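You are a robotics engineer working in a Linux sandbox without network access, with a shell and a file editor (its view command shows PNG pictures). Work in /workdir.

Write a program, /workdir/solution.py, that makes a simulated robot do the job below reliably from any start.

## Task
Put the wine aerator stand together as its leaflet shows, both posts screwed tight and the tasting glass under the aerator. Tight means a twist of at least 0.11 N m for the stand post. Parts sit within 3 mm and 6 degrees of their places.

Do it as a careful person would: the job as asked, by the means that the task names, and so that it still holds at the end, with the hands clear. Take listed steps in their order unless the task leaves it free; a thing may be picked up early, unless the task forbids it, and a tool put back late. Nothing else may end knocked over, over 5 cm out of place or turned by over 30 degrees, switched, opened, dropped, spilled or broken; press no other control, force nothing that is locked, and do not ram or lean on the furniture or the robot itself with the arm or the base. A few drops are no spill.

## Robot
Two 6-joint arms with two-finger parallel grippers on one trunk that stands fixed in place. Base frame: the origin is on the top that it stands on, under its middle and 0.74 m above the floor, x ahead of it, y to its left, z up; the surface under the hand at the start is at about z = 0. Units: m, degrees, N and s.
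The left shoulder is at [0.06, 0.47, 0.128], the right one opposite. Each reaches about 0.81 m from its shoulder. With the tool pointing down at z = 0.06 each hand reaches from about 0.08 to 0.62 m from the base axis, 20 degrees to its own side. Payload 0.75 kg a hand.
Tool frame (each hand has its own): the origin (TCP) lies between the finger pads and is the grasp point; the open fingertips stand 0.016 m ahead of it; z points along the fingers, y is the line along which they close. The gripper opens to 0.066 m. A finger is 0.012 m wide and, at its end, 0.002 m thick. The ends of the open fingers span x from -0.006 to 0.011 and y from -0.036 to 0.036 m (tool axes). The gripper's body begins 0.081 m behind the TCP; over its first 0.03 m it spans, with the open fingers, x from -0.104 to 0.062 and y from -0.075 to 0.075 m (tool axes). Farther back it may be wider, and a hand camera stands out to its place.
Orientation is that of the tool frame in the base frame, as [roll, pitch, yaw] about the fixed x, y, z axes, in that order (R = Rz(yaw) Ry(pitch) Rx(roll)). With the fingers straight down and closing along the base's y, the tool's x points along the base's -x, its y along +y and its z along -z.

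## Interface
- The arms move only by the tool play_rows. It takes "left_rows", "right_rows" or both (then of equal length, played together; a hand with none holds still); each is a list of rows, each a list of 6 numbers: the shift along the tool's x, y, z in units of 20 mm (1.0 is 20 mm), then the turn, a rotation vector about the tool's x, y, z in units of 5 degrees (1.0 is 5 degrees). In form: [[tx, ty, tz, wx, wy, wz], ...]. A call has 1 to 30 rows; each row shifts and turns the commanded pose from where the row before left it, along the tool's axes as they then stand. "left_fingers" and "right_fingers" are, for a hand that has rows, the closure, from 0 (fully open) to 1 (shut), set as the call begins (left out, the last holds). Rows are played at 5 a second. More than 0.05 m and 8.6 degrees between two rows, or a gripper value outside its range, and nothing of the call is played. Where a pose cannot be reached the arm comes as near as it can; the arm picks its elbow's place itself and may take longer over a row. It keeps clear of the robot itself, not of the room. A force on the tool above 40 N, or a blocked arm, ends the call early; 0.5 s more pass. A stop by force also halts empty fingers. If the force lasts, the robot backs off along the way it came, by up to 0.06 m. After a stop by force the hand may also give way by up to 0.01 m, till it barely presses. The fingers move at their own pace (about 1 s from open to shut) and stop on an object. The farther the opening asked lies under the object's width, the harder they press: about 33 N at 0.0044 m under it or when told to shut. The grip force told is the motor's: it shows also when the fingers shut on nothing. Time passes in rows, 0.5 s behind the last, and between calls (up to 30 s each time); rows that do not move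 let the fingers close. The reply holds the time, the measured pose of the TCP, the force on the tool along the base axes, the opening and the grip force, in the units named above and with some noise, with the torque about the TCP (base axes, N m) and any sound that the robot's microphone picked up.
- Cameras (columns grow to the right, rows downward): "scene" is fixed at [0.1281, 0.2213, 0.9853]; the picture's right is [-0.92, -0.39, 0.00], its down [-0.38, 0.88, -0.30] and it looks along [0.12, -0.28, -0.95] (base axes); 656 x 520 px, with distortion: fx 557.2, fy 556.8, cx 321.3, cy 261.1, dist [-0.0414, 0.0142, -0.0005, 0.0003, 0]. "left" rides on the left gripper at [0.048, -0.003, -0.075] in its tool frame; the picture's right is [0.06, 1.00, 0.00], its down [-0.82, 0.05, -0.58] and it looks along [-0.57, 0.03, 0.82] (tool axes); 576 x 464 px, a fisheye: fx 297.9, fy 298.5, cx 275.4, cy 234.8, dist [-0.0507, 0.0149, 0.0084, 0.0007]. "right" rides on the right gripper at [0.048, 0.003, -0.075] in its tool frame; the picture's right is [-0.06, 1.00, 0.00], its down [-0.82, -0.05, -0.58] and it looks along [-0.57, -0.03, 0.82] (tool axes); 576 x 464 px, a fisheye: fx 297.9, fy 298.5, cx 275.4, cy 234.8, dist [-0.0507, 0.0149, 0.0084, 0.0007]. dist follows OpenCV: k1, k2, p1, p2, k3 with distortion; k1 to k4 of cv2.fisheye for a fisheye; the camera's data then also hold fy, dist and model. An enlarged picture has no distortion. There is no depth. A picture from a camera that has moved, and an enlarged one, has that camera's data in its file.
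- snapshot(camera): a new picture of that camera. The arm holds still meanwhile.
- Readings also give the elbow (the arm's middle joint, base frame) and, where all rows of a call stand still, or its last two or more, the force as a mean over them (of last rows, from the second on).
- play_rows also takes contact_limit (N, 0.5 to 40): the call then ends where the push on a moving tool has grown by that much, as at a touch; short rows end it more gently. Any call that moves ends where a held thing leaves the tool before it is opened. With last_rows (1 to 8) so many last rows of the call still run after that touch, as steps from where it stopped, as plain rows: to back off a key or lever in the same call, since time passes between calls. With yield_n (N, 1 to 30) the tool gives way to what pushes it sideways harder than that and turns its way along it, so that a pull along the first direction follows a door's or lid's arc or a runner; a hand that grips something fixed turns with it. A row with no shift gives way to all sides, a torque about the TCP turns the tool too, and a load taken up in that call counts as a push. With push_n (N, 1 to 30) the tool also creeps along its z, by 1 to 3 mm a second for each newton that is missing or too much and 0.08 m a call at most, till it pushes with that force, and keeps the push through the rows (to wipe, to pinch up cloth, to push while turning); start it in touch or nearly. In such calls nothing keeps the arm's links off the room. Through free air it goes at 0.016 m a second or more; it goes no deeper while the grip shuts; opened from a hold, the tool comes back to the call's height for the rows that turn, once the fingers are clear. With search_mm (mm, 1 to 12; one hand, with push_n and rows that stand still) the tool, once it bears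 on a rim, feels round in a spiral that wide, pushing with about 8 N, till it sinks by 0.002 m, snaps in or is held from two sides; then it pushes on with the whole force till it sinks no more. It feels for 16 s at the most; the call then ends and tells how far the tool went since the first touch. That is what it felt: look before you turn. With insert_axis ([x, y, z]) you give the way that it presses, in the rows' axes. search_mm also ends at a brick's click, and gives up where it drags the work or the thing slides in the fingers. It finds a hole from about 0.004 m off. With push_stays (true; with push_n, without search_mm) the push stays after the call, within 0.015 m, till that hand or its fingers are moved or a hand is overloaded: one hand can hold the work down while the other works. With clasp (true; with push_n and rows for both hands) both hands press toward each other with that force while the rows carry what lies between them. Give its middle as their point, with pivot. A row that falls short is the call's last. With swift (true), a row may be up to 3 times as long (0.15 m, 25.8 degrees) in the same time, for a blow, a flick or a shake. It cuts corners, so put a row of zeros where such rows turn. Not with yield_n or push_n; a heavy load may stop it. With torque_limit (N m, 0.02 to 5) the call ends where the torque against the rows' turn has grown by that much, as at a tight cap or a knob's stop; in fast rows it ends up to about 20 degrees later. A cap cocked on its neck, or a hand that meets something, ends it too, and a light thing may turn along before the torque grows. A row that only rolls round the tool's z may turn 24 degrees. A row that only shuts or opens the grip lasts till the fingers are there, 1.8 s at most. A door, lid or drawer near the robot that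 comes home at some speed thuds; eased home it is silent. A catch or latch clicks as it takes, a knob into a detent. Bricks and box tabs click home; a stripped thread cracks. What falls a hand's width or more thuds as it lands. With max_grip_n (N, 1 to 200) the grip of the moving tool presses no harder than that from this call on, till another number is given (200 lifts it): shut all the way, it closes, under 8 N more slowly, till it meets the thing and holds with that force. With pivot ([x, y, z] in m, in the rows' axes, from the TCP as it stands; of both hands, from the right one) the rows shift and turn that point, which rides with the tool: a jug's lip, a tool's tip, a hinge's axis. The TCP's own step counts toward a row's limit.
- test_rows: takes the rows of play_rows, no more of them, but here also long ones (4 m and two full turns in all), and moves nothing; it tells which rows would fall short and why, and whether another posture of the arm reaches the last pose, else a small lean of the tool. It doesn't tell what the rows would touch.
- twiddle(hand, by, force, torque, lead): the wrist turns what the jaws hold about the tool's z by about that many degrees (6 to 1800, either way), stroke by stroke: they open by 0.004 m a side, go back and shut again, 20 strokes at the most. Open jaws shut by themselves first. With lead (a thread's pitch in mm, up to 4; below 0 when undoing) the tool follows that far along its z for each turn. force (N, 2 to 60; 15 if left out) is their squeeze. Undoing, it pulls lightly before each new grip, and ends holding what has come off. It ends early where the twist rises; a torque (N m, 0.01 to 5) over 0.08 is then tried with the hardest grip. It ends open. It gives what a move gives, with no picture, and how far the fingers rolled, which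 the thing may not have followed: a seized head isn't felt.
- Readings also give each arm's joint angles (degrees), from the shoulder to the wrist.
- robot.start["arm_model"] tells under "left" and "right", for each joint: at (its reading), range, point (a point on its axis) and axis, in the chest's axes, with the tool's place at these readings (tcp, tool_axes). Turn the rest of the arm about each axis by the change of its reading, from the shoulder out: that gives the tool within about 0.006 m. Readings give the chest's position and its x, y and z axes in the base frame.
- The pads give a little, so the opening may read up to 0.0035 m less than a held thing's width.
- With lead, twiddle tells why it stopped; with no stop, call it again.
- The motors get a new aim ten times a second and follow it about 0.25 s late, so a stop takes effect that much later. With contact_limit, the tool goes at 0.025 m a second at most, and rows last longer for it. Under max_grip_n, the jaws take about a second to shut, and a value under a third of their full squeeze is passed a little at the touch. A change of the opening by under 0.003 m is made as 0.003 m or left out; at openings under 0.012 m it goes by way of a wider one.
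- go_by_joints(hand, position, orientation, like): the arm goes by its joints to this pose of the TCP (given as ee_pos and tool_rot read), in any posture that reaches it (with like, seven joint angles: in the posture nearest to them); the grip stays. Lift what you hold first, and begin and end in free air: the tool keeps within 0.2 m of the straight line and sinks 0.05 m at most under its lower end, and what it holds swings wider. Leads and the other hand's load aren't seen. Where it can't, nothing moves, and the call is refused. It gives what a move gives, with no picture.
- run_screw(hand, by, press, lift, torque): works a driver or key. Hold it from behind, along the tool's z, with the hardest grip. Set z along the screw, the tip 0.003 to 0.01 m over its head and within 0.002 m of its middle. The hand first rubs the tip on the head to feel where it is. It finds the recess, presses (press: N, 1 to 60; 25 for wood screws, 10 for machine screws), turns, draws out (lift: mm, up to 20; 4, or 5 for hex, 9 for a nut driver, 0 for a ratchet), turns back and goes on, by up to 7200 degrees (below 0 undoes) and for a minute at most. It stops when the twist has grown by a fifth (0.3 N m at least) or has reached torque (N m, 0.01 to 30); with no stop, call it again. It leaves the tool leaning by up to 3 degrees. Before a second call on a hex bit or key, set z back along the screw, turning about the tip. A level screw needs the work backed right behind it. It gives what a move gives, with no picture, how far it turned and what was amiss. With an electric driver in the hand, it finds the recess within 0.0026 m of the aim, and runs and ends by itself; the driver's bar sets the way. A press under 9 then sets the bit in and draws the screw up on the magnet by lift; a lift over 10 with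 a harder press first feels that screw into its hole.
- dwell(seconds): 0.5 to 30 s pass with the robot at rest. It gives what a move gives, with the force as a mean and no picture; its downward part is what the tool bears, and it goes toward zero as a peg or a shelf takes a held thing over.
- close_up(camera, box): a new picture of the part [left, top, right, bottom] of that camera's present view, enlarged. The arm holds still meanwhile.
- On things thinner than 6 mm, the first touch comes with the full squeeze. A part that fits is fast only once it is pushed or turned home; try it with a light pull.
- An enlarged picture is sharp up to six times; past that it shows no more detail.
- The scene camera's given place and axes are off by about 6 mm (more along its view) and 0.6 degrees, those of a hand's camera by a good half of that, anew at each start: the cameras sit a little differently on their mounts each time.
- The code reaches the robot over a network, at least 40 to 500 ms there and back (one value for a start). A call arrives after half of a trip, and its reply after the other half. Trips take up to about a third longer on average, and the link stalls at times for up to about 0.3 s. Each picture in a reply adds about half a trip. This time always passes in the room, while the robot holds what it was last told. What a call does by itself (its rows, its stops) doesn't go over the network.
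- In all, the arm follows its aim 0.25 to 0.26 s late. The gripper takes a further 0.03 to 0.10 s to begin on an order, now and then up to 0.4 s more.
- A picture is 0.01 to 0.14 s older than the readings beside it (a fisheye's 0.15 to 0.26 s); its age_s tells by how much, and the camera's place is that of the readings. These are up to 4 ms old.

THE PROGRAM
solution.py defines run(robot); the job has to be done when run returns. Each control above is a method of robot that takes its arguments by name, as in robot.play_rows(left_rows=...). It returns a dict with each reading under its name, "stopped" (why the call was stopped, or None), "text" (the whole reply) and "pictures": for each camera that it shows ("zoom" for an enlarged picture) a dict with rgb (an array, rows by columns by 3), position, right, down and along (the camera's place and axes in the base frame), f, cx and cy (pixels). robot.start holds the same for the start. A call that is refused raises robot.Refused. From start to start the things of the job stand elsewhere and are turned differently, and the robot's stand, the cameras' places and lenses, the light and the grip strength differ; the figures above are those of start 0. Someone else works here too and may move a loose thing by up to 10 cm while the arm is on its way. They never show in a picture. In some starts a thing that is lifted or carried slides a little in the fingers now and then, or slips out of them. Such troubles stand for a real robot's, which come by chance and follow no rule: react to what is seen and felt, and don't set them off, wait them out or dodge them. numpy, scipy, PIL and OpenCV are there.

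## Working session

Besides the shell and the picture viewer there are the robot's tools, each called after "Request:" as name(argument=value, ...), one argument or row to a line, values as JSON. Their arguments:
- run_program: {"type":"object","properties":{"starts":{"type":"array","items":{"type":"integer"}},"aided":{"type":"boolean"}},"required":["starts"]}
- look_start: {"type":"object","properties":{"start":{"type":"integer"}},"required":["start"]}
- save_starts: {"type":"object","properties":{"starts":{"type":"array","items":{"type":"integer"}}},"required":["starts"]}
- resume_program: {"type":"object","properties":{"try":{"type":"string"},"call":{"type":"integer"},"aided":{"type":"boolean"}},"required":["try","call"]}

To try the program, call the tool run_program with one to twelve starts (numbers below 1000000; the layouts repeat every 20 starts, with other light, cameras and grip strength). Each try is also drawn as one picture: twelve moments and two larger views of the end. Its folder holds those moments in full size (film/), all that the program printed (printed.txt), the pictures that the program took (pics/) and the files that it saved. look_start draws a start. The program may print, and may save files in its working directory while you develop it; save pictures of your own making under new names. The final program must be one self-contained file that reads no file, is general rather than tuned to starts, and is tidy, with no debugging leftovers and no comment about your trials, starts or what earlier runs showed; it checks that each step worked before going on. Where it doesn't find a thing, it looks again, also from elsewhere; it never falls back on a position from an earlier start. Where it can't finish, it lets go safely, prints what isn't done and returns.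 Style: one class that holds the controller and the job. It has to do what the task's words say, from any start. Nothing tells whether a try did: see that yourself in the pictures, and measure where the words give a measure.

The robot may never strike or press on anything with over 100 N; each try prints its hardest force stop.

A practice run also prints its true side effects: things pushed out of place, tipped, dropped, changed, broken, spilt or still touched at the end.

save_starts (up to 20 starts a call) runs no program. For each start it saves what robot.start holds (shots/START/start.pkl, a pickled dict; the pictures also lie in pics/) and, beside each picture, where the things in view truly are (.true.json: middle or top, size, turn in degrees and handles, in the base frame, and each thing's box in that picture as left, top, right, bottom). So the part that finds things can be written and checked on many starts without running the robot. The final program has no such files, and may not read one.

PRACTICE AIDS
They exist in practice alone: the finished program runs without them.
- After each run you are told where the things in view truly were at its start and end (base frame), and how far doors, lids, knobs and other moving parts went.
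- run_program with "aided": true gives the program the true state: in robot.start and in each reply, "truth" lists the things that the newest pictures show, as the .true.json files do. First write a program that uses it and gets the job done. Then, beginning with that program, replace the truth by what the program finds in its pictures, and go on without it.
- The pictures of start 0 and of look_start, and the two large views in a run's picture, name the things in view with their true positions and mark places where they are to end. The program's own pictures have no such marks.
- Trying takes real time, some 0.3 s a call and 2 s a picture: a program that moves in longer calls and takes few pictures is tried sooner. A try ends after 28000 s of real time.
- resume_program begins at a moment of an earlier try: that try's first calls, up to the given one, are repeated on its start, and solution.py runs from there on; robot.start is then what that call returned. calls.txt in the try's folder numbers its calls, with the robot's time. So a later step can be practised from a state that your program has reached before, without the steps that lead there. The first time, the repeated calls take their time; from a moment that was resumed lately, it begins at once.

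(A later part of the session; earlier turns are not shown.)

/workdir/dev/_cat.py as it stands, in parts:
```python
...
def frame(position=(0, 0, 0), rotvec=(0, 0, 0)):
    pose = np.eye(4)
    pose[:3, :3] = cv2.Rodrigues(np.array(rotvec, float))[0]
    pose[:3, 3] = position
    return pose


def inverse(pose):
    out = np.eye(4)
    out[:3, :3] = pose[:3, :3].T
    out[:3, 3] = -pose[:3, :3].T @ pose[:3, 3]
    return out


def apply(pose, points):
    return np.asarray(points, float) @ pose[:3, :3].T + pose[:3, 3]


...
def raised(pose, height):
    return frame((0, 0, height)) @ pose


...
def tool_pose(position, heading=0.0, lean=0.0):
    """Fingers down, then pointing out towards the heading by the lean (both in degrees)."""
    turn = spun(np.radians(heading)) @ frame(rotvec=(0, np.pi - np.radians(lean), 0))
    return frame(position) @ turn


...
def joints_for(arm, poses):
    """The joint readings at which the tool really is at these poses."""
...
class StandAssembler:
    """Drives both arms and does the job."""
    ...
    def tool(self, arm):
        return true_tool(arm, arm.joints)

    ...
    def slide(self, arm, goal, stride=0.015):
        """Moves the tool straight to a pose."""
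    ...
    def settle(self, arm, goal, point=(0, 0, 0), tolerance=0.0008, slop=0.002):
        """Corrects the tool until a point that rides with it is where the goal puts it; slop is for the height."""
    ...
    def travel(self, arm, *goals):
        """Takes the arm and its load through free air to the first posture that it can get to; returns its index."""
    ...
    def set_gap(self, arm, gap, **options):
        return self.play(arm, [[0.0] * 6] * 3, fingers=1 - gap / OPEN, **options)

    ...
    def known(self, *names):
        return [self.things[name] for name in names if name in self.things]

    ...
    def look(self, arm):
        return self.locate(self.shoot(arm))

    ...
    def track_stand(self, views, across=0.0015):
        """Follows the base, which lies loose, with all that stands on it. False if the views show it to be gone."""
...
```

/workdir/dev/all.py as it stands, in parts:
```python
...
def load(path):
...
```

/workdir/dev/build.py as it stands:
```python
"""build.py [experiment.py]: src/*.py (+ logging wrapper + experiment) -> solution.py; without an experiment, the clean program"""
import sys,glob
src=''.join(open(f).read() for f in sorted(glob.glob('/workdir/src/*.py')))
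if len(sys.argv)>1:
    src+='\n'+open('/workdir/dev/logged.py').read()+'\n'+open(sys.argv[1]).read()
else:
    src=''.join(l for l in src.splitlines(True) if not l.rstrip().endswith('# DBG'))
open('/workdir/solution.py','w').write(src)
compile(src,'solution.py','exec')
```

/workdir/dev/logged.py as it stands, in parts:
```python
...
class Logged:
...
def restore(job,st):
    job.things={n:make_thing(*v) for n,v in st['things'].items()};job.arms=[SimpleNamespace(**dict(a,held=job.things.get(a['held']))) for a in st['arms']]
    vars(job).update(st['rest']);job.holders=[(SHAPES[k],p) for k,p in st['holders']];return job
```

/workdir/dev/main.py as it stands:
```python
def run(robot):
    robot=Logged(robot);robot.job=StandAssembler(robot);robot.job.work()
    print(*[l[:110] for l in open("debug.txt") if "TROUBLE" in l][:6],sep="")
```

```bash
cd /workdir; for s in 108 111; do grep -n -i "stop" runs/026_start$s/calls.txt | head; ls runs/026_start$s; cat runs/026_start$s/printed.txt; done; cat dev/logged.py | head -80
```

```text
calls.txt
film
film.png
pics
printed.txt
solution.py
The stand is put together.
calls.txt
film
film.png
pics
printed.txt
solution.py
The stand is put together.
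import pickle
np.set_printoptions(precision=2,suppress=True,linewidth=170)
class Logged:
    def __init__(s,robot):
        s.r=robot;s.start=robot.start;s.Refused=robot.Refused;s.note=None;s.n=0;s.job=None;s.add('start',{},robot.start)
    def add(s,n,k,r):
        r=dict(r);s.last=r;s.n+=1
        if 'truth' in r: s.truth=r['truth']
        r['pictures']={c:dict(p,rgb=cv2.imencode('.png',p['rgb'],[cv2.IMWRITE_PNG_COMPRESSION,1])[1]) for c,p in r.get('pictures',{}).items()}
        with open('log.pkl','ab') as f: pickle.dump((n,k,r,s.note),f)
    def __getattr__(s,n):
        def f(**k):
            if s.job:
                with open('states.pkl','ab') as f: pickle.dump((s.n-1,state_of(s.job)),f)
            r=getattr(s.r,n)(**k); s.add(n,k,r); return r
        return f
def mm(d): return np.r_[d[:3]*1e3,np.degrees(d[3:])]
def from_truth(job,start):
    n=0
    for t in start['truth']:
        k=t['name'].split()[-1];c=t['centre']
        if k=='board': job.things[k]=make_thing(k,frame((c[0],c[1],0)))
        elif k=='post': n+=1;job.things[f'post {n}']=make_thing(k,frame((c[0],c[1],.01)))
        elif k in SHAPES: job.things[k]=make_thing(k,frame((c[0],c[1],t['foot_top_z'][0])))
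def spy(job,p,w=.08):
    v=make_view(job.robot.start['pictures']['scene']);c=project(v,np.array(p));w=w*v.focal[0]/np.linalg.norm(v.pose[:3,3]-p)
    return job.robot.close_up(camera='scene',box=[int(c[0]-w*1.26),int(c[1]-w),int(c[0]+w*1.26),int(c[1]+w)])
def zoom(job,arm,p,w=.04):
    v=make_view(job.robot.start['pictures'][arm.side]);v.pose=true_camera(arm,arm.joints);c=project(v,np.array(p));w=w*v.focal[0]/np.linalg.norm(v.pose[:3,3]-p)
    w=min(w,200);c=np.clip(c,(w*1.24+1,w+1),(575-w*1.24,463-w))
    return job.robot.close_up(camera=arm.side,box=[int(c[0]-w*1.24),int(c[1]-w),int(c[0]+w*1.24),int(c[1]+w)])
def state_of(job):
    name=lambda t:next((n for n,x in job.things.items() if x is t),None)
    return dict(things={n:(t.kind,t.pose) for n,t in job.things.items()},arms=[dict(vars(a),held=name(a.held)) for a in job.arms],
                rest={k:v for k,v in vars(job).items() if k not in('robot','arms','things','holders','trouble','seat','rng')},holders=[(next(k for k in SHAPES if SHAPES[k] is sh),p) for sh,p in job.holders])
def restore(job,st):
    job.things={n:make_thing(*v) for n,v in st['things'].items()};job.arms=[SimpleNamespace(**dict(a,held=job.things.get(a['held']))) for a in st['arms']]
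    vars(job).update(st['rest']);job.holders=[(SHAPES[k],p) for k,p in st['holders']];return job
```

```bash
cd /workdir; cat runs/029_start102/solution.py; cp runs/029_start102/solution.py solution.py
```

```text
def run(robot):
    r = robot.start
    print(r["time"], r["right_ft_torque"], r["right_joint angles"], r["right_finger_gap"])
    print([(t["centre"], t["yaw"]) for t in robot.snapshot(camera="scene")["truth"] if "post" in t["name"] or "base" in t["name"]])
```

Request:
resume_program(
  try="026_start102",
  call=178,
  aided=true,
)

```text
start 102: the program ran to its end; ended at 358 s after 1 calls; force stops 0; side effects: aerator post is still touched; picture: runs/030_start102/film.png
truly, at the start (base frame, m): steel drip dish middle [0.131, 0.077, 0.018], turned -25.0 degrees; stemless tasting glass middle [0.136, 0.23, 0.046], turned 103.0 degrees; oak bridge middle [0.379, -0.23, 0.026], turned -90.0 degrees; wine aerator middle [0.167, -0.272, 0.053], turned -145.0 degrees; sediment strainer middle [0.169, -0.021, 0.023], turned -168.0 degrees; stand post middle [0.364, 0.17, 0.084], turned -90.0 degrees; stand post middle [0.364, 0.255, 0.084], turned -90.0 degrees; slate stand base middle [0.274, 0.0, 0.024], turned -90.0 degrees; aerator stand work board middle [0.294, 0.0, 0.031], turned -90.0 degrees; aerator stand leaflet middle [0.577, -0.001, 0.133], turned -89.0 degrees
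truly, at the end (base frame, m): steel drip dish middle [0.131, 0.077, 0.018], turned -25.0 degrees; stemless tasting glass middle [0.136, 0.23, 0.046], turned 103.0 degrees; oak bridge middle [0.379, -0.23, 0.026], turned -90.0 degrees; wine aerator middle [0.167, -0.272, 0.053], turned -145.0 degrees; sediment strainer middle [0.169, -0.021, 0.023], turned -168.0 degrees; stand post middle [0.272, -0.064, 0.1], turned 82.0 degrees; stand post middle [0.364, 0.255, 0.084], turned -90.0 degrees; slate stand base middle [0.273, -0.002, 0.024], turned -91.0 degrees; aerator stand work board middle [0.294, 0.0, 0.031], turned -90.0 degrees; aerator stand leaflet middle [0.577, -0.001, 0.133], turned -89.0 degrees; sealed tea tin middle [0.104, 0.645, 0.011], turned -90.0 degrees; chocolate carton middle [-0.016, 0.645, 0.01], turned -90.0 degrees
357.6 [-0.29, 0.26, 0.14] [62.8, 21.2, 0.0, 77.8, -1.6, 81.7, -65.4] 0.0211
[([0.272, -0.064, 0.1], 82.0), ([0.364, 0.255, 0.084], -90.0), ([0.273, -0.002, 0.024], -91.0)]
```

```bash
cd /workdir/dev; python3 build.py; cd ..; python3 - <<'E'
import json,glob,re,numpy as np
for s in (108,111,110):
    L=[l.split() for l in open(f'runs/026_start{s}/calls.txt') if l[0].isdigit()]
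    pics=sorted(glob.glob(f'runs/026_start{s}/pics/*.json'))
    print(s,len(L),len(pics),pics[:5])
    n=0;out=[]
    for l in L:
        if l[-1]=='snapshot': out.append(f'{n}@{l[0]}');n=0
        else: n+=1
    print(' '.join(out))
print(open(pics[20]).read())
E
```

```text
108 640 85 ['runs/026_start108/pics/000_left.json', 'runs/026_start108/pics/000_right.json', 'runs/026_start108/pics/000_scene.json', 'runs/026_start108/pics/003_left.json', 'runs/026_start108/pics/007_left.json']
2@3 2@6 2@9 2@12 2@15 2@18 3@22 2@25 2@28 2@31 2@34 2@37 4@42 7@50 3@54 2@57 22@80 4@85 5@91 8@100 19@120 22@143 18@162 15@178 7@186 9@196 2@199 2@202 21@224 4@229 3@233 8@242 20@263 19@283 21@305 14@320 7@328 12@341 3@345 2@348 13@362 3@366 3@370 2@373 8@382 3@386 11@398 5@404 5@410 3@414 2@417 17@435 4@440 4@445 11@457 3@461 2@464 12@477 4@482 2@485 3@489 5@495 7@503 3@507 2@510 19@530 4@535 5@541 12@554 3@558 2@561 21@583 4@588 4@593 8@602 3@606 2@609 11@621 4@626 3@630 2@633 3@637
111 624 86 ['runs/026_start111/pics/000_left.json', 'runs/026_start111/pics/000_right.json', 'runs/026_start111/pics/000_scene.json', 'runs/026_start111/pics/003_left.json', 'runs/026_start111/pics/007_left.json']
2@3 2@6 2@9 2@12 2@15 2@18 3@22 2@25 2@28 2@31 2@34 2@37 4@42 9@52 3@56 2@59 11@71 4@76 5@82 8@91 18@110 19@130 17@148 16@165 7@173 7@181 2@184 2@187 11@199 3@203 15@219 4@224 3@228 8@237 18@256 22@279 22@302 16@319 6@326 8@335 3@339 2@342 9@352 4@357 2@360 8@369 3@373 12@386 5@392 7@400 4@405 2@408 17@426 4@431 4@436 12@449 3@453 2@456 12@469 4@474 2@477 3@481 5@487 7@495 3@499 2@502 14@517 4@522 3@526 8@535 3@539 2@542 21@564 4@569 4@574 10@585 3@589 2@592 12@605 4@610 3@614 2@617 3@621
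110 551 78 ['runs/026_start110/pics/000_left.json', 'runs/026_start110/pics/000_right.json', 'runs/026_start110/pics/000_scene.json', 'runs/026_start110/pics/003_left.json', 'runs/026_start110/pics/007_left.json']
2@3 2@6 2@9 2@12 2@15 2@18 3@22 2@25 2@28 2@31 2@34 2@37 4@42 8@51 3@55 2@58 11@70 4@75 5@81 8@90 18@109 22@132 19@152 16@169 7@177 8@186 2@189 2@192 11@204 4@209 3@213 8@222 18@241 20@262 19@282 15@298 7@306 8@315 3@319 12@332 3@336 12@349 3@353 2@356 9@366 4@371 4@376 11@388 2@391 2@394 16@411 4@416 2@419 3@423 4@428 8@437 3@441 2@444 11@456 4@461 3@465 5@471 3@475 2@478 17@496 4@501 4@506 6@513 3@517 2@520 12@533 4@538 2@541 2@544 3@548
{"position": [0.2701, -0.0159, 0.2368], "right": [0.8847, 0.4662, 0.0061], "down": [0.1983, -0.388, 0.9001], "along": [0.422, -0.795, -0.4357], "f": 297.9, "cx": 275.4, "cy": 234.8, "fy": 298.5, "dist": [-0.0507, 0.0149, 0.0084, 0.0007], "model": "fisheye", "age_s": 0.201}
```

```bash
cd /workdir/dev; python3 build.py main.py; wc -l ../solution.py
```

```text
1849 ../solution.py
```

Request:
run_program(
  starts=[108,111],
  aided=true,
)

```text
start 108: the program ran to its end; ended at 896 s after 580 calls; force stops 0; side effects: none; picture: runs/031_start108/film.png
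truly, at the start (base frame, m): steel drip dish middle [0.177, 0.141, 0.018], turned -160.0 degrees; stemless tasting glass middle [0.185, 0.246, 0.046], turned 113.0 degrees; oak bridge middle [0.429, -0.23, 0.026], turned -90.0 degrees; wine aerator middle [0.188, -0.061, 0.053], turned 9.0 degrees; sediment strainer middle [0.197, -0.268, 0.023], turned 160.0 degrees; stand post middle [0.414, 0.17, 0.084], turned -90.0 degrees; stand post middle [0.414, 0.255, 0.084], turned -90.0 degrees; slate stand base middle [0.324, 0.0, 0.024], turned -90.0 degrees; aerator stand work board middle [0.344, 0.0, 0.031], turned -90.0 degrees; aerator stand leaflet middle [0.622, -0.034, 0.133], turned -90.0 degrees
truly, at the end (base frame, m): steel drip dish middle [0.319, 0.005, 0.029], turned -108.0 degrees; stemless tasting glass middle [0.32, 0.005, 0.061], turned 116.0 degrees; oak bridge middle [0.319, 0.006, 0.167], turned -88.0 degrees; wine aerator middle [0.319, 0.007, 0.166], turned 2.0 degrees; sediment strainer middle [0.32, 0.007, 0.207], turned 148.0 degrees; stand post middle [0.317, 0.068, 0.1], turned -108.0 degrees; stand post middle [0.321, -0.056, 0.1], turned -136.0 degrees; sealed tea tin middle [0.154, 0.645, 0.011], turned -90.0 degrees
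The stand is put together.

start 111: the program ran to its end; ended at 900 s after 565 calls; force stops 0; side effects: none; picture: runs/031_start111/film.png
truly, at the start (base frame, m): steel drip dish middle [0.225, 0.149, 0.018], turned 99.0 degrees; stemless tasting glass middle [0.217, -0.014, 0.046], turned -81.0 degrees; oak bridge middle [0.429, -0.23, 0.026], turned -90.0 degrees; wine aerator middle [0.191, -0.262, 0.053], turned 23.0 degrees; sediment strainer middle [0.171, -0.14, 0.021], turned -18.0 degrees; stand post middle [0.414, 0.17, 0.084], turned -90.0 degrees; stand post middle [0.414, 0.255, 0.084], turned -90.0 degrees; slate stand base middle [0.324, 0.0, 0.024], turned -90.0 degrees; aerator stand work board middle [0.344, 0.0, 0.031], turned -90.0 degrees; aerator stand leaflet middle [0.631, 0.001, 0.133], turned -88.0 degrees
truly, at the end (base frame, m): steel drip dish middle [0.327, -0.001, 0.029], turned 105.0 degrees; stemless tasting glass middle [0.328, -0.003, 0.061], turned -70.0 degrees; oak bridge middle [0.327, -0.001, 0.167], turned -90.0 degrees; wine aerator middle [0.328, -0.001, 0.166], turned 43.0 degrees; sediment strainer middle [0.328, 0.0, 0.207], turned -126.0 degrees; stand post middle [0.327, 0.06, 0.1], turned -111.0 degrees; stand post middle [0.327, -0.064, 0.1], turned -119.0 degrees
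The stand is put together.
```

```bash
cd /workdir; python3 - <<'E'
import json,glob,re,numpy as np
for s in (108,111):
    pics=sorted(glob.glob(f'runs/026_start{s}/pics/*.json'))[15:]
    prev=0;out=[]
    for p in pics:
        d=json.load(open(p));n=int(re.findall(r'(\d+)_[a-z]+.json',p)[0])
        out.append(f"{n}{p.split('_')[-1][0]}+{n-prev-1}:{','.join(str(int(round(x*1000))) for x in d['position'])}");prev=n
    print(s,'  '.join(out))
E
```

```text
108 51l+50:332,301,234  61l+9:349,289,206  66l+4:290,-6,226  69l+2:290,-8,209  96l+26:290,-3,197  102l+5:281,15,260  110r+7:384,-75,274  120r+9:379,-53,212  143r+22:381,-55,212  169r+25:381,-55,218  191r+21:379,-56,212  209r+17:378,-57,208  218l+8:376,197,254  229l+10:375,192,224  232l+2:294,96,243  235l+2:293,94,231  258l+22:294,95,212  264l+5:294,95,282  268l+3:298,16,283  278l+9:319,11,217  301l+22:320,13,222  322l+20:321,9,224  345l+22:316,11,218  361l+15:314,12,218  370l+8:170,148,137  383l+12:176,147,149  388l+4:292,34,151  391l+2:292,35,138  405l+13:292,34,123  409l+3:292,33,138  414l+4:330,32,157  417l+2:332,30,147  426l+8:332,31,176  430l+3:245,320,146  443l+12:241,322,132  449l+5:236,328,128  455l+5:233,328,142  460l+4:288,30,148  463l+2:287,33,134  481l+17:288,32,120  486l+4:288,32,140  492l+5:156,280,186  504l+11:156,282,167  508l+3:332,34,179  511l+2:338,36,161  525l+13:336,38,148  530l+4:336,37,201  533l+2:332,31,248  537l+3:186,-74,175  543r+5:426,-322,134  552r+8:429,-306,125  556r+3:326,-72,266  559r+2:324,-73,250  579r+19:325,-78,231  584r+4:323,-95,273  591l+6:162,16,177  604l+12:164,8,175  608l+3:306,68,334  611l+2:307,68,298  634l+22:305,69,257  639l+4:301,82,301  644r+4:174,-353,123  653r+8:177,-342,127  658r+4:292,-59,312  661r+2:292,-60,294  673r+11:291,-65,279  678r+4:284,-76,310  682l+3:224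,161,259  685l+2:410,154,258  689l+3:197,-5,317
111 52l+51:331,301,235  64l+11:348,291,205  69l+4:290,-1,222  73l+3:291,-4,206  86l+12:290,1,194  92l+5:280,21,259  100r+7:377,-63,274  110r+9:368,-41,208  132r+21:371,-46,216  155r+22:369,-44,210  176r+20:371,-43,216  195r+18:369,-44,208  204l+8:378,198,254  213l+8:374,198,222  216l+2:295,96,242  219l+2:295,95,232  232l+12:294,96,219  236l+3:295,96,229  253l+16:295,96,212  258l+4:296,94,282  263l+4:299,19,281  272l+8:323,13,216  293l+20:322,14,221  317l+23:322,15,218  342l+24:319,14,218  360l+17:320,15,219  367l+6:197,187,128  376l+8:202,187,141  381l+4:294,33,154  384l+2:297,35,140  394l+9:297,37,121  399l+4:338,35,155  402l+2:338,35,145  412l+9:338,32,176  416l+3:195,245,147  430l+13:202,242,134  436l+5:197,253,128  444l+7:193,248,140  450l+5:344,40,146  453l+2:341,39,139  471l+17:340,41,116  476l+4:340,42,135  482l+5:198,27,186  495l+12:197,28,163  499l+3:295,37,185  502l+2:298,38,166  516l+13:297,38,147  521l+4:296,39,202  524l+2:257,38,231  528l+3:352,121,211  534r+5:425,-317,134  543r+8:426,-297,120  547r+3:317,-67,258  550r+2:317,-67,246  565r+14:319,-70,226  570r+4:318,-88,273  575r+4:147,-335,182  584r+8:155,-322,172  588r+3:302,-62,321  591r+2:303,-62,285  614r+22:301,-66,251  619r+4:294,-80,291  624r+4:178,-143,155  635r+10:194,-142,152  640r+4:289,-60,308  643r+2:290,-59,299  656r+12:288,-60,275  661r+4:282,-69,305  665l+3:226,158,260  668l+2:133,-4,255  672l+3:413,162,264
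```

```bash
cd /workdir; python3 - <<'E'
from PIL import Image
import json,numpy as np
fs=[f'runs/026_start108/pics/{n}_left.png' for n in (405,414,417,426)]+[f'runs/026_start111/pics/{n}_left.png' for n in (394,399,402,412)]
W=Image.new('RGB',(4*480,2*387))
for i,f in enumerate(fs):
    W.paste(Image.open(f).resize((480,387)),(i%4*480,i//4*387))
    d=json.load(open(f[:-3]+'json'));print(f,d['position'],d['right'],d['along'])
W.save('v/a.png')
E
sed -n 360,386p runs/026_start108/calls.txt | tr '\n' ';'; echo; sed -n 350,372p runs/026_start111/calls.txt | tr '\n' ';'
```

```text
runs/026_start108/pics/405_left.png [0.2921, 0.0339, 0.123] [0.827, 0.5615, -0.0298] [0.3032, -0.4898, -0.8174]
runs/026_start108/pics/414_left.png [0.3301, 0.0322, 0.1572] [0.8985, -0.4386, 0.0155] [-0.228, -0.4967, -0.8375]
runs/026_start108/pics/417_left.png [0.3323, 0.0301, 0.1469] [0.8948, -0.4458, 0.0268] [-0.2228, -0.4974, -0.8384]
runs/026_start108/pics/426_left.png [0.3315, 0.0307, 0.1764] [0.8948, -0.4447, 0.0384] [-0.2178, -0.5101, -0.8321]
runs/026_start111/pics/394_left.png [0.2966, 0.0367, 0.1207] [0.8206, 0.5695, -0.0475] [0.2995, -0.4992, -0.8131]
runs/026_start111/pics/399_left.png [0.3384, 0.0348, 0.1548] [0.905, -0.4254, -0.0094] [-0.2443, -0.5014, -0.83]
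runs/026_start111/pics/402_left.png [0.338, 0.0348, 0.1448] [0.9027, -0.4302, 0.0002] [-0.2371, -0.4979, -0.8342]
runs/026_start111/pics/412_left.png [0.338, 0.0323, 0.1755] [0.9049, -0.4255, 0.0042] [-0.2379, -0.5141, -0.8241]
360 599.8 s play_rows;361 600.6 s play_rows;362 600.6 s snapshot;363 603.2 s play_rows;364 604.8 s play_rows;365 605.5 s play_rows;366 605.6 s snapshot;367 607.9 s play_rows;368 612.1 s play_rows;369 612.9 s play_rows;370 613.0 s snapshot;371 614.9 s play_rows;372 615.7 s play_rows;373 615.8 s snapshot;374 617.1 s play_rows;375 618.3 s play_rows;376 619.4 s play_rows;377 620.9 s play_rows;378 622.0 s play_rows;379 624.0 s play_rows;380 625.6 s play_rows;381 626.4 s play_rows;382 626.4 s snapshot;383 630.7 s play_rows;384 636.9 s play_rows;385 637.7 s play_rows;386 637.8 s snapshot;
350 600.4 s play_rows;351 601.2 s play_rows;352 601.3 s snapshot;353 603.9 s play_rows;354 606.2 s play_rows;355 611.1 s play_rows;356 611.9 s play_rows;357 612.0 s snapshot;358 614.0 s play_rows;359 614.8 s play_rows;360 614.9 s snapshot;361 616.3 s play_rows;362 617.5 s play_rows;363 618.8 s play_rows;364 620.1 s play_rows;365 621.3 s play_rows;366 623.3 s play_rows;367 625.0 s play_rows;368 625.8 s play_rows;369 626.0 s snapshot;370 629.9 s play_rows;371 634.3 s play_rows;372 635.1 s play_rows;
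```

View /workdir/v/a.png

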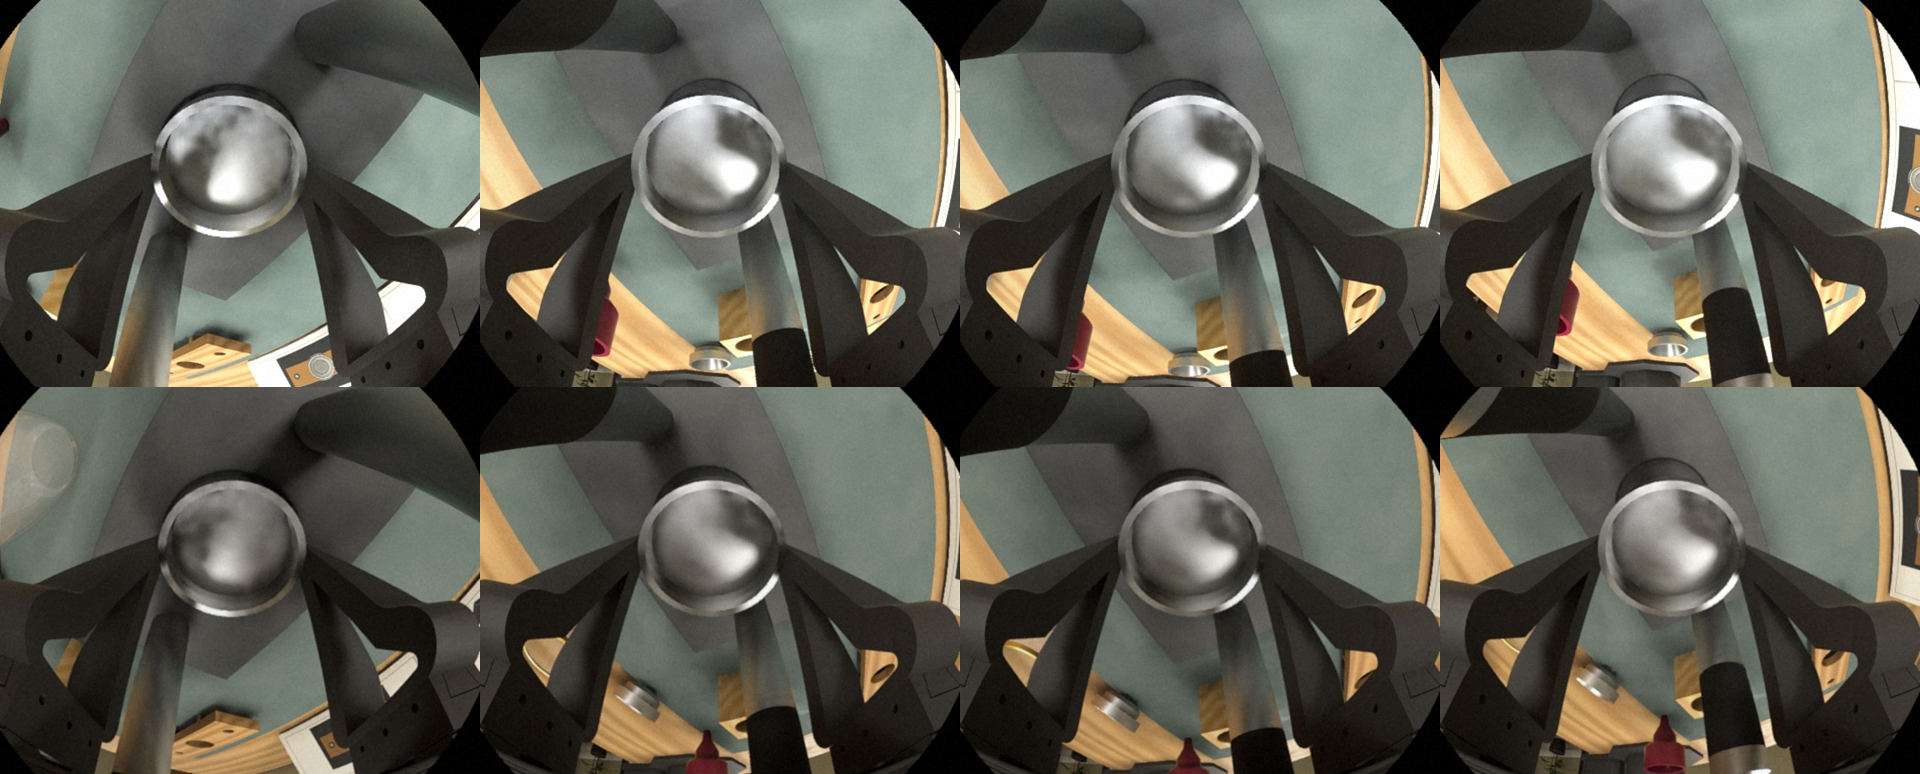

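```bash
cd /workdir; cat > solution.py <<'E'
def run(robot):
    r = robot.start
    print(r["text"])
    print([(t["centre"], t["yaw"]) for t in robot.snapshot(camera="scene")["truth"] if "post" in t["name"] or "base" in t["name"] or "dish" in t["name"]])
    robot.snapshot(camera="left")
    robot.close_up(camera="scene", box=[300,190,520,364])
E
cat dev/t28.py; python3 - <<'E'
import json
print(open('/workdir/runs/026_start108/pics/000_scene.json').read())
E
```

```text
"""clearance between gripper and posts while the dish is put"""
from at import *
import glob,os
np.set_printoptions(precision=1)
for run in sys.argv[1:]:
    R=Run(run);rows=[];b0=None
    for i,st in R.states.items():
        a=[a for a in st['arms'] if a['held']=='dish']
        if not a: continue
        job=restore(StandAssembler.__new__(StandAssembler),st);arm=next(a for a in job.arms if a.held)
        if 'base' not in job.things: continue
        T=true_tool(arm,arm.joints);B=job.things['base'].pose;L=inverse(B)@T
        if np.hypot(*L[:2,3])>.015 or L[2,3]>.06: continue
        b0=B if b0 is None else b0
        pts=np.vstack([box_points(l,h,3) for l,h in GRIPPER_BOXES]+list(finger_points(arm.gap)))
        cl=[]
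        for n in('first post','second post'):
            p=job.things[n];d=distance_to(p.shape,apply(inverse(p.pose)@T,pts));cl.append((round(d.min()*1e3,1),(pts[d.argmin()]*1e3).round()))
        rows.append((i,arm.side[0],np.degrees(np.arctan2(L[1,0],L[0,0])).round(),round(180-tilt_of(L),1),cl,np.degrees(arm.joints).round()))
    if rows:
        r=min(rows,key=lambda r:min(c[0] for c in r[4]));print(run,len(rows),*r,'drag',mm(difference(B,b0))[[0,1,5]])
{"position": [-0.3069, 0.8677, 1.4201], "right": [-0.8613, -0.5081, 0.0], "down": [-0.393, 0.6662, -0.6338], "along": [0.322, -0.5459, -0.7735], "f": 672.0, "cx": 321.3, "cy": 261.1, "fy": 671.6, "dist": [-0.0414, 0.0142, -0.0005, 0.0003, 0], "model": "radial", "age_s": 0.055}
```

Request:
resume_program(
  try="026_start108",
  call=377,
  aided=true,
)

```text
start 108: the program ran to its end; ended at 621 s after 3 calls; force stops 1, the hardest at 42 N; side effects: aerator dish is still touched; picture: runs/032_start108/film.png
truly, at the start (base frame, m): steel drip dish middle [0.177, 0.141, 0.018], turned -160.0 degrees; stemless tasting glass middle [0.185, 0.246, 0.046], turned 113.0 degrees; oak bridge middle [0.429, -0.23, 0.026], turned -90.0 degrees; wine aerator middle [0.188, -0.061, 0.053], turned 9.0 degrees; sediment strainer middle [0.197, -0.268, 0.023], turned 160.0 degrees; stand post middle [0.414, 0.17, 0.084], turned -90.0 degrees; stand post middle [0.414, 0.255, 0.084], turned -90.0 degrees; slate stand base middle [0.324, 0.0, 0.024], turned -90.0 degrees; aerator stand work board middle [0.344, 0.0, 0.031], turned -90.0 degrees; aerator stand leaflet middle [0.622, -0.034, 0.133], turned -90.0 degrees
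truly, at the end (base frame, m): steel drip dish middle [0.321, -0.003, 0.054], turned -107.0 degrees; stemless tasting glass middle [0.185, 0.246, 0.046], turned 113.0 degrees; oak bridge middle [0.429, -0.23, 0.026], turned -90.0 degrees; wine aerator middle [0.188, -0.061, 0.053], turned 9.0 degrees; sediment strainer middle [0.197, -0.268, 0.023], turned 160.0 degrees; stand post middle [0.317, 0.063, 0.1], turned -107.0 degrees; stand post middle [0.321, -0.061, 0.1], turned -136.0 degrees; slate stand base middle [0.319, 0.001, 0.024], turned -88.0 degrees; aerator stand work board middle [0.344, 0.0, 0.031], turned -90.0 degrees; aerator stand leaflet middle [0.622, -0.034, 0.133], turned -90.0 degrees
time: 620.9
left_ee_pos: [0.3144, -0.0125, 0.0695]
left_tool_rot: [177.7, -1.7, 60.3]
left_ft_force: [-4.3, 8.7, -1.9]
left_ft_torque: [-0.16, -0.09, 0.02]
left_finger_gap: 0.056
left_finger_force: 32.5
left_joint angles: [63.2, 41.9, 0.0, 56.2, -2.7, 80.8, -56.2]
left_elbow: [0.1701, 0.252, 0.3121]
right_ee_pos: [0.2548, -0.4519, 0.2872]
right_tool_rot: [-179.6, -3.7, 174.5]
right_ft_force: [0.1, 0.3, 0.1]
right_ft_torque: [-0.01, 0.04, -0.03]
right_finger_gap: 0.04
right_finger_force: 0.1
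right_joint angles: [5.0, -27.2, 0.0, 104.8, 0.3, 106.2, 10.6]
right_elbow: [-0.0242, -0.4771, 0.4221]
left joints allow a turn about the tool's z of: [110.0, -230.0]
chest position: [-0.0, 0.0001, 0.128]
chest axes: [[1.0, 0.0, 0.0], [0.0, 1.0, 0.0], [0.0, 0.0, 1.0]]
stops so far: 1, the hardest at 42 N
stopped in row 3 (left hand): the force on the tool passed its limit at 42 N (the readings are from after the stop); the commanded pose is now the measured one
[([0.321, -0.003, 0.054], -107.0), ([0.317, 0.063, 0.1], -107.0), ([0.321, -0.061, 0.1], -136.0), ([0.319, 0.001, 0.024], -88.0)]
```

```bash
cd /workdir; cat > solution.py <<'E'
import numpy as np
from scipy.spatial.transform import Rotation
np.set_printoptions(precision=2,suppress=True,linewidth=170)
def run(robot):
    r = robot.start
    def show(r):
        R=Rotation.from_euler("xyz",r["left_tool_rot"],degrees=True).as_matrix()
        print(np.array(r["left_ee_pos"])*1e3,r["left_tool_rot"],"F",R.T@r["left_ft_force"],"T",R.T@r["left_ft_torque"],r.get("stopped"))
    show(r)
    for k in range(12):
        r=robot.play_rows(left_rows=[[0,0,.1,0,0,0],[0]*6,[0]*6,[0]*6]);show(r)
        if r["stopped"] or np.linalg.norm(r["left_ft_force"])>28: break
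    print([(t["centre"], t["yaw"]) for t in robot.snapshot(camera="scene")["truth"] if "post" in t["name"] or "base" in t["name"] or "dish" in t["name"]])
    robot.snapshot(camera="left")
    s=robot.snapshot(camera="scene")["pictures"]["scene"]
    d=np.array([.32,0,.15])-s["position"];u=s["cx"]+s["f"]*(d@s["right"])/(d@s["along"]);v=s["cy"]+s["f"]*(d@s["down"])/(d@s["along"])
    robot.close_up(camera="scene", box=[int(u-63),int(v-50),int(u+63),int(v+50)])
    robot.go_by_joints(hand="right",position=[.17,-.2,.2],orientation=[-100,0,-20]) if 0 else 0
E
```

```text
(no output)
```

Request:
resume_program(
  try="026_start108",
  call=373,
  aided=true,
)

```text
start 108: the program ran to its end; ended at 633 s after 16 calls; force stops 0; side effects: aerator dish is still touched; aerator post is still touched; picture: runs/033_start108/film.png
truly, at the start (base frame, m): steel drip dish middle [0.177, 0.141, 0.018], turned -160.0 degrees; stemless tasting glass middle [0.185, 0.246, 0.046], turned 113.0 degrees; oak bridge middle [0.429, -0.23, 0.026], turned -90.0 degrees; wine aerator middle [0.188, -0.061, 0.053], turned 9.0 degrees; sediment strainer middle [0.197, -0.268, 0.023], turned 160.0 degrees; stand post middle [0.414, 0.17, 0.084], turned -90.0 degrees; stand post middle [0.414, 0.255, 0.084], turned -90.0 degrees; slate stand base middle [0.324, 0.0, 0.024], turned -90.0 degrees; aerator stand work board middle [0.344, 0.0, 0.031], turned -90.0 degrees; aerator stand leaflet middle [0.622, -0.034, 0.133], turned -90.0 degrees
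truly, at the end (base frame, m): steel drip dish middle [0.324, -0.008, 0.053], turned -107.0 degrees; stemless tasting glass middle [0.185, 0.246, 0.046], turned 113.0 degrees; oak bridge middle [0.429, -0.23, 0.026], turned -90.0 degrees; wine aerator middle [0.188, -0.061, 0.053], turned 9.0 degrees; sediment strainer middle [0.197, -0.268, 0.023], turned 160.0 degrees; stand post middle [0.318, 0.061, 0.1], turned -107.0 degrees; stand post middle [0.321, -0.063, 0.1], turned -136.0 degrees; slate stand base middle [0.32, -0.001, 0.024], turned -88.0 degrees; aerator stand work board middle [0.344, 0.0, 0.031], turned -90.0 degrees; aerator stand leaflet middle [0.622, -0.034, 0.133], turned -90.0 degrees
[313.7 -11.   70.1] [178.5, -2.2, 60.2] F [ -1.3    2.74 -10.19] T [-0.56 -0.58 -0.07] None
[314.  -11.6  69.7] [178.2, -2.0, 60.2] F [ -3.7    6.7  -10.53] T [-0.36 -0.49 -0.1 ] None
[314.1 -11.7  69.6] [178.1, -1.9, 60.2] F [ -0.45   1.37 -10.28] T [-0.51 -0.61 -0.08] None
[314.2 -12.   69.5] [178.0, -1.9, 60.1] F [ -0.2    1.37 -12.57] T [-0.73 -0.75 -0.02] None
[314.5 -12.5  69.5] [177.9, -1.8, 60.1] F [  0.99  -0.14 -14.19] T [-0.86 -0.89 -0.04] None
[315.  -13.   69.5] [177.6, -1.6, 60.1] F [ -0.02   1.28 -13.96] T [-0.72 -0.75 -0.  ] None
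[315.2 -13.4  69.4] [177.4, -1.5, 60.1] F [ -0.23   2.   -15.64] T [-0.67 -0.78 -0.08] None
[315.5 -13.8  69.1] [177.3, -1.4, 60.1] F [  1.84  -0.94 -17.02] T [-0.99 -1.   -0.  ] None
[315.6 -14.4  68.8] [176.9, -1.2, 60.1] F [  2.94  -2.42 -17.  ] T [-0.85 -0.9  -0.03] None
[315.8 -14.7  68.7] [176.9, -1.1, 60.1] F [  3.8   -3.64 -18.45] T [-0.99 -1.06 -0.01] None
[316.  -15.   68.6] [176.7, -1.1, 60.1] F [  4.91  -4.83 -19.72] T [-1.19 -1.18 -0.02] None
[316.3 -15.4  68.5] [176.6, -1.0, 60.1] F [  6.93  -7.4  -20.96] T [-1.27 -1.28  0.05] None
[316.9 -16.4  68.2] [176.2, -0.7, 60.1] F [  1.38  -0.22 -22.05] T [-1.25 -1.28  0.06] None
[([0.324, -0.008, 0.053], -107.0), ([0.318, 0.061, 0.1], -107.0), ([0.321, -0.063, 0.1], -136.0), ([0.32, -0.001, 0.024], -88.0)]
```

```bash
cd /workdir; ls runs/033_start108/pics runs/033_start108/film
```

```text
runs/033_start108/film:
00_0s.png
01_27s.png
02_78s.png
03_106s.png
04_134s.png
05_169s.png
06_230s.png
07_286s.png
08_354s.png
09_438s.png
10_580s.png
11_633s.png

runs/033_start108/pics:
418_left.json
418_left.png
431_scene.json
431_scene.png
432_left.json
432_left.png
433_scene.json
433_scene.png
434_zoom.json
434_zoom.png
```

View /workdir/runs/033_start108/pics/434_zoom.png

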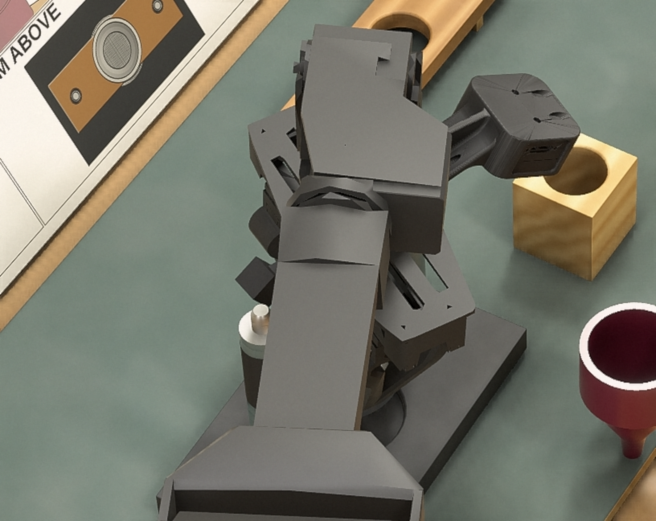

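View /workdir/runs/033_start108/film.png

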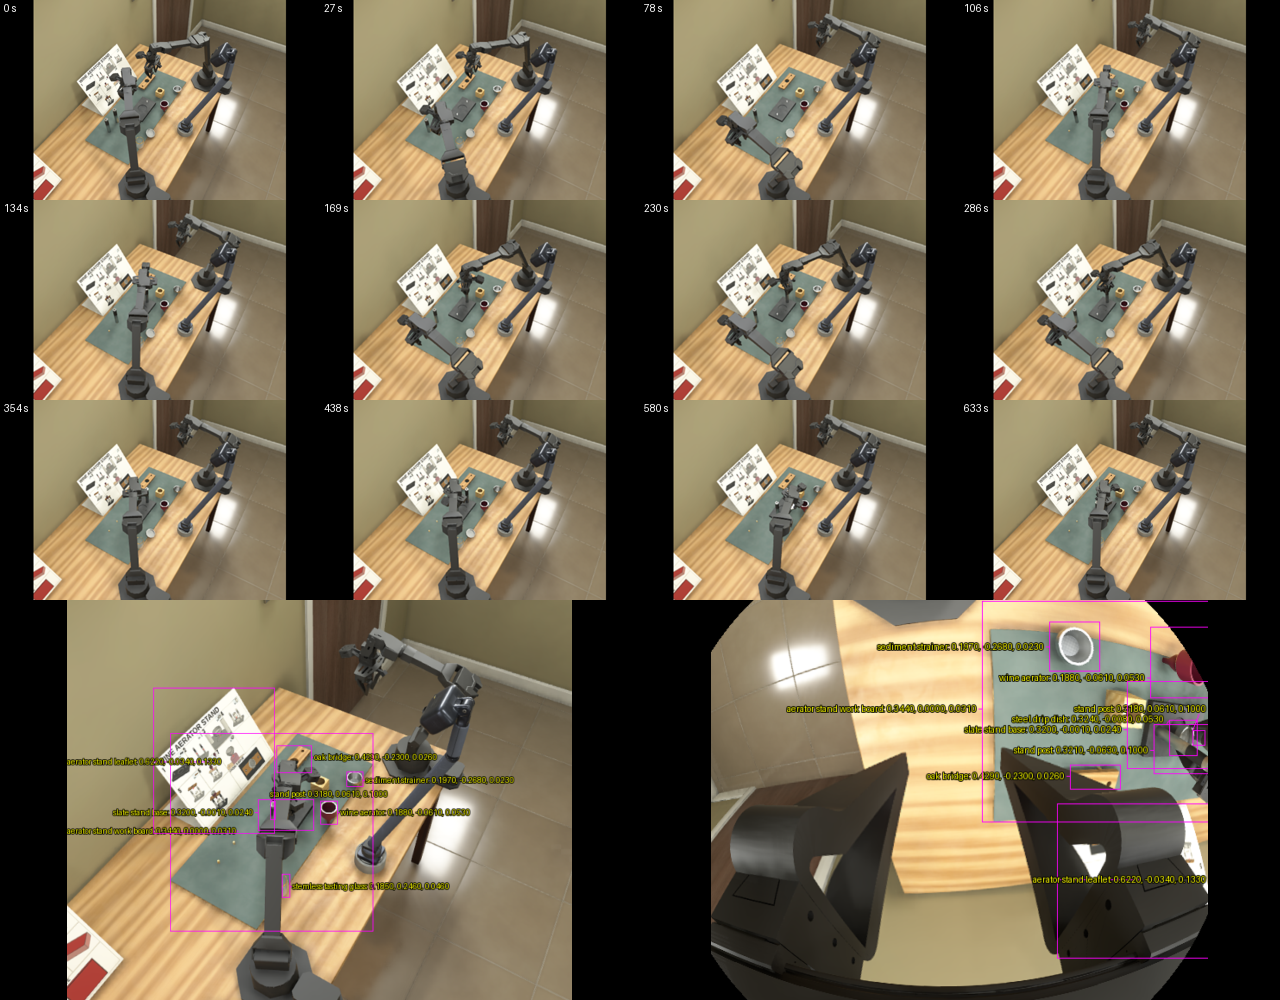

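```bash
cd /workdir/dev; cat build.py; cat gauge.py | head -30; python3 - <<'E'
import pickle
f=open('/workdir/runs/031_start108/states.pkl','rb');prev=None
while True:
    try:i,st=pickle.load(f)
    except EOFError:break
    k=(tuple(st['rest']['placed']),[a['held'] for a in st['arms']])
    if k!=prev: print(i,k)
    prev=k
E
grep -n "restore" *.py | head
```

```text
"""build.py [experiment.py]: src/*.py (+ logging wrapper + experiment) -> solution.py; without an experiment, the clean program"""
import sys,glob
src=''.join(open(f).read() for f in sorted(glob.glob('/workdir/src/*.py')))
if len(sys.argv)>1:
    src+='\n'+open('/workdir/dev/logged.py').read()+'\n'+open(sys.argv[1]).read()
else:
    src=''.join(l for l in src.splitlines(True) if not l.rstrip().endswith('# DBG'))
open('/workdir/solution.py','w').write(src)
compile(src,'solution.py','exec')
class Gauge(StandAssembler):
    def yaws(s,post):
        s.robot.snapshot(camera='scene');T=s.robot.truth;b=[t for t in T if 'base' in t['name']];q=[t for t in T if 'post' in t['name']]
        if not b or not q: return None
        q=min(q,key=lambda t:np.linalg.norm(np.array(t['centre'][:2])-post.pose[:2,3]))
        return int((q['yaw']-b[0]['yaw']+180)%360-180)
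    def screw(s,name):
        super().screw(name);post=s.things[name];arm=s.free_arm(post.pose[:3,3]);out=[]
        grasp=lambda:true_tool(arm,rolled(arm,tool_pose(apply(post.pose,(0,0,SCREW_HEIGHT))),0))
        s.slide(arm,raised(grasp(),.06),.02);v=s.look(arm);s.track_stand([v],.003);post.pose=s.seat(name)
        s.slide(arm,grasp(),.008);s.settle(arm,grasp(),PAD*(0,0,1),.0008,.004)
        out.append(f'yaw {s.yaws(post)}')
        for sign,lim in (1,.11),(-1,.11):
            for _ in range(3): s.play(arm,[[0,0,0,0,0,sign*.4]]*2)
            air=np.mean([-np.dot(s.play(arm,[[0,0,0,0,0,sign*.2]]*2)[arm.side+'_ft_torque'],s.tool(arm)[:3,2]) for _ in range(4)])
            s.set_gap(arm,0);j=arm.joints[5]
            r=s.play(arm,[[0,0,0,0,0,sign*.15]]*30,torque_limit=lim);t=-np.dot(r[arm.side+'_ft_torque'],s.tool(arm)[:3,2])-air;d=np.degrees(arm.joints[5]-j)
            s.say('GAUGE',r['text'][:400]);s.set_gap(arm,opening_for(post))
            out.append(f"{'on' if sign>0 else 'off'}: {'STOP' if r['stopped'] else 'no stop'} after {d:.0f}deg t={t:.2f} yaw {s.yaws(post)}")
        arm.slack=np.zeros(6);s.slide(arm,backed_off(post,post.pose,s.tool(arm)),.008);print(name,' | '.join(out))
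    def due(s): return super().due() if len(s.placed)<2 else None
    def check_stand(s): pass
def run(robot):
    robot=Logged(robot);robot.job=Gauge(robot);robot.job.work()
0 ((), [None, None])
50 ((), ['first post', None])
80 ((), [None, None])
175 (('first post',), [None, None])
188 (('first post',), ['second post', None])
235 (('first post',), [None, None])
326 (('first post', 'second post'), [None, None])
341 (('first post', 'second post'), ['dish', None])
363 (('first post', 'second post'), [None, None])
366 (('first post', 'second post', 'dish'), [None, None])
380 (('first post', 'second post', 'dish'), ['glass', None])
402 (('first post', 'second post', 'dish'), [None, None])
412 (('first post', 'second post', 'dish', 'glass'), [None, None])
422 (('first post', 'second post', 'dish', 'glass'), [None, 'bridge'])
446 (('first post', 'second post', 'dish', 'glass'), [None, None])
449 (('first post', 'second post', 'dish', 'glass', 'bridge'), [None, None])
460 (('first post', 'second post', 'dish', 'glass', 'bridge'), ['aerator', None])
523 (('first post', 'second post', 'dish', 'glass', 'bridge'), [None, None])
526 (('first post', 'second post', 'dish', 'glass', 'bridge', 'aerator'), [None, None])
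539 (('first post', 'second post', 'dish', 'glass', 'bridge', 'aerator'), [None, 'strainer'])
563 (('first post', 'second post', 'dish', 'glass', 'bridge', 'aerator'), [None, None])
566 (('first post', 'second post', 'dish', 'glass', 'bridge', 'aerator', 'strainer'), [None, None])
at.py:19:        return restore(StandAssembler(SimpleNamespace(start=s.reply(0))),pickle.loads(pickle.dumps(s.states[min(i,max(s.states))])))
logged.py:36:def restore(job,st):
t28.py:10:        job=restore(StandAssembler.__new__(StandAssembler),st);arm=next(a for a in job.arms if a.held)
```

```bash
cd /workdir/dev; cat > stylus.py <<'E'
def run(robot):
    f=open('/workdir/runs/031_start108/states.pkl','rb') if 0 else None
    st=pickle.loads(bytes.fromhex(STATE))
    robot=Logged(robot);job=restore(StandAssembler.__new__(StandAssembler),st);job.robot=robot;job.trouble=None
    arm=job.arms[0];post=max(job.known('first post','second post'),key=lambda p:p.pose[1,3])
    def pose(x,y,z):
        T=tool_pose((0,0,0),-120);top=apply(post.pose,(0,0,.147))
        return frame(top-apply(T,(x/1e3,y/1e3,z/1e3)))@T
    def where(): return apply(inverse(job.tool(arm)),apply(post.pose,(0,0,.147)))*1e3
    job.set_gap(arm,.058)
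    job.travel(arm,joints_for(arm,pose(-55,30,-70)))
    for y in (35,28,42,22,50):
        out=[]
        job.slide(arm,pose(-55,y,-88));job.track_stand([job.look(arm)])
        for x in (-56,-53,-50,-47.5,-45,-42.5,-40,-37):
            job.settle(arm,pose(x,y,-94),(0,0,-.09),.001,.003)
            arm.pressing=True;blocked=False
            for z in np.arange(-98,-127,-4.):
                before=where();job.slide(arm,pose(x,y,z));w=where()
                if w[2]>z+3.5 and w[2]>before[2]-1.5: blocked=True;break
            out.append(f"({w[0]:.0f},{w[1]:.0f},{w[2]:.0f}){'X' if blocked else ''}")
            job.slide(arm,raised(job.tool(arm),(-90-w[2])/1e3));arm.pressing=False
            if blocked:
                job.track_stand([job.look(arm)])
                if x>-48 and sum('X' in o for o in out[-2:])==2: break
        print(y,*out)
E
python3 - <<'E'
import pickle
f=open('/workdir/runs/031_start108/states.pkl','rb')
while True:
    i,st=pickle.load(f)
    if i==326: break
s=open('/workdir/dev/stylus.py').read()
open('/tmp/stylus.py','w').write(f'STATE="{pickle.dumps(st).hex()}"\n'+s)
import sys;sys.path.insert(0,'.')
E
python3 build.py /tmp/stylus.py; cd ..; python3 - <<'E'
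import solution as S,numpy as np
print(S.tool_pose((0,0,0),-120).round(2))
E
```

```text
[[ 0.5   0.87 -0.    0.  ]
 [ 0.87 -0.5  -0.    0.  ]
 [-0.    0.   -1.    0.  ]
 [ 0.    0.    0.    1.  ]]
```

Request:
resume_program(
  try="031_start108",
  call=326,
  aided=true,
)

```text
start 108: the program ran to its end; ended at 971 s after 399 calls; force stops 0; side effects: aerator post is still touched; picture: runs/034_start108/film.png
truly, at the start (base frame, m): steel drip dish middle [0.177, 0.141, 0.018], turned -160.0 degrees; stemless tasting glass middle [0.185, 0.246, 0.046], turned 113.0 degrees; oak bridge middle [0.429, -0.23, 0.026], turned -90.0 degrees; wine aerator middle [0.188, -0.061, 0.053], turned 9.0 degrees; sediment strainer middle [0.197, -0.268, 0.023], turned 160.0 degrees; stand post middle [0.414, 0.17, 0.084], turned -90.0 degrees; stand post middle [0.414, 0.255, 0.084], turned -90.0 degrees; slate stand base middle [0.324, 0.0, 0.024], turned -90.0 degrees; aerator stand work board middle [0.344, 0.0, 0.031], turned -90.0 degrees; aerator stand leaflet middle [0.622, -0.034, 0.133], turned -90.0 degrees
truly, at the end (base frame, m): steel drip dish middle [0.174, 0.141, 0.017], turned -160.0 degrees; stemless tasting glass middle [0.185, 0.246, 0.046], turned 113.0 degrees; oak bridge middle [0.429, -0.23, 0.026], turned -90.0 degrees; wine aerator middle [0.188, -0.061, 0.053], turned 9.0 degrees; sediment strainer middle [0.197, -0.268, 0.023], turned 160.0 degrees; stand post middle [0.318, 0.067, 0.1], turned -108.0 degrees; stand post middle [0.321, -0.057, 0.1], turned -136.0 degrees; slate stand base middle [0.319, 0.005, 0.024], turned -88.0 degrees; aerator stand work board middle [0.344, 0.0, 0.031], turned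 -90.0 degrees; aerator stand leaflet middle [0.622, -0.034, 0.133], turned -90.0 degrees
35 (-56,35,-128) (-52,34,-127) (-49,35,-128) (-47,34,-125) (-45,33,-124) (-42,34,-126) (-39,34,-105)X (-37,35,-104)X
28 (-55,27,-125) (-53,27,-128) (-49,29,-127) (-47,29,-128) (-44,27,-126) (-42,28,-106)X (-39,28,-105)X
42 (-56,42,-126) (-53,42,-124) (-50,41,-126) (-47,42,-127) (-45,43,-129) (-42,42,-126) (-40,41,-106)X (-36,41,-104)X
22 (-55,21,-123) (-52,21,-123) (-50,23,-123) (-47,21,-118)X (-45,22,-116)X
50 (-56,51,-125) (-52,51,-125) (-49,50,-125) (-47,50,-125) (-44,49,-126) (-42,50,-126) (-39,49,-128) (-37,50,-105)X
```

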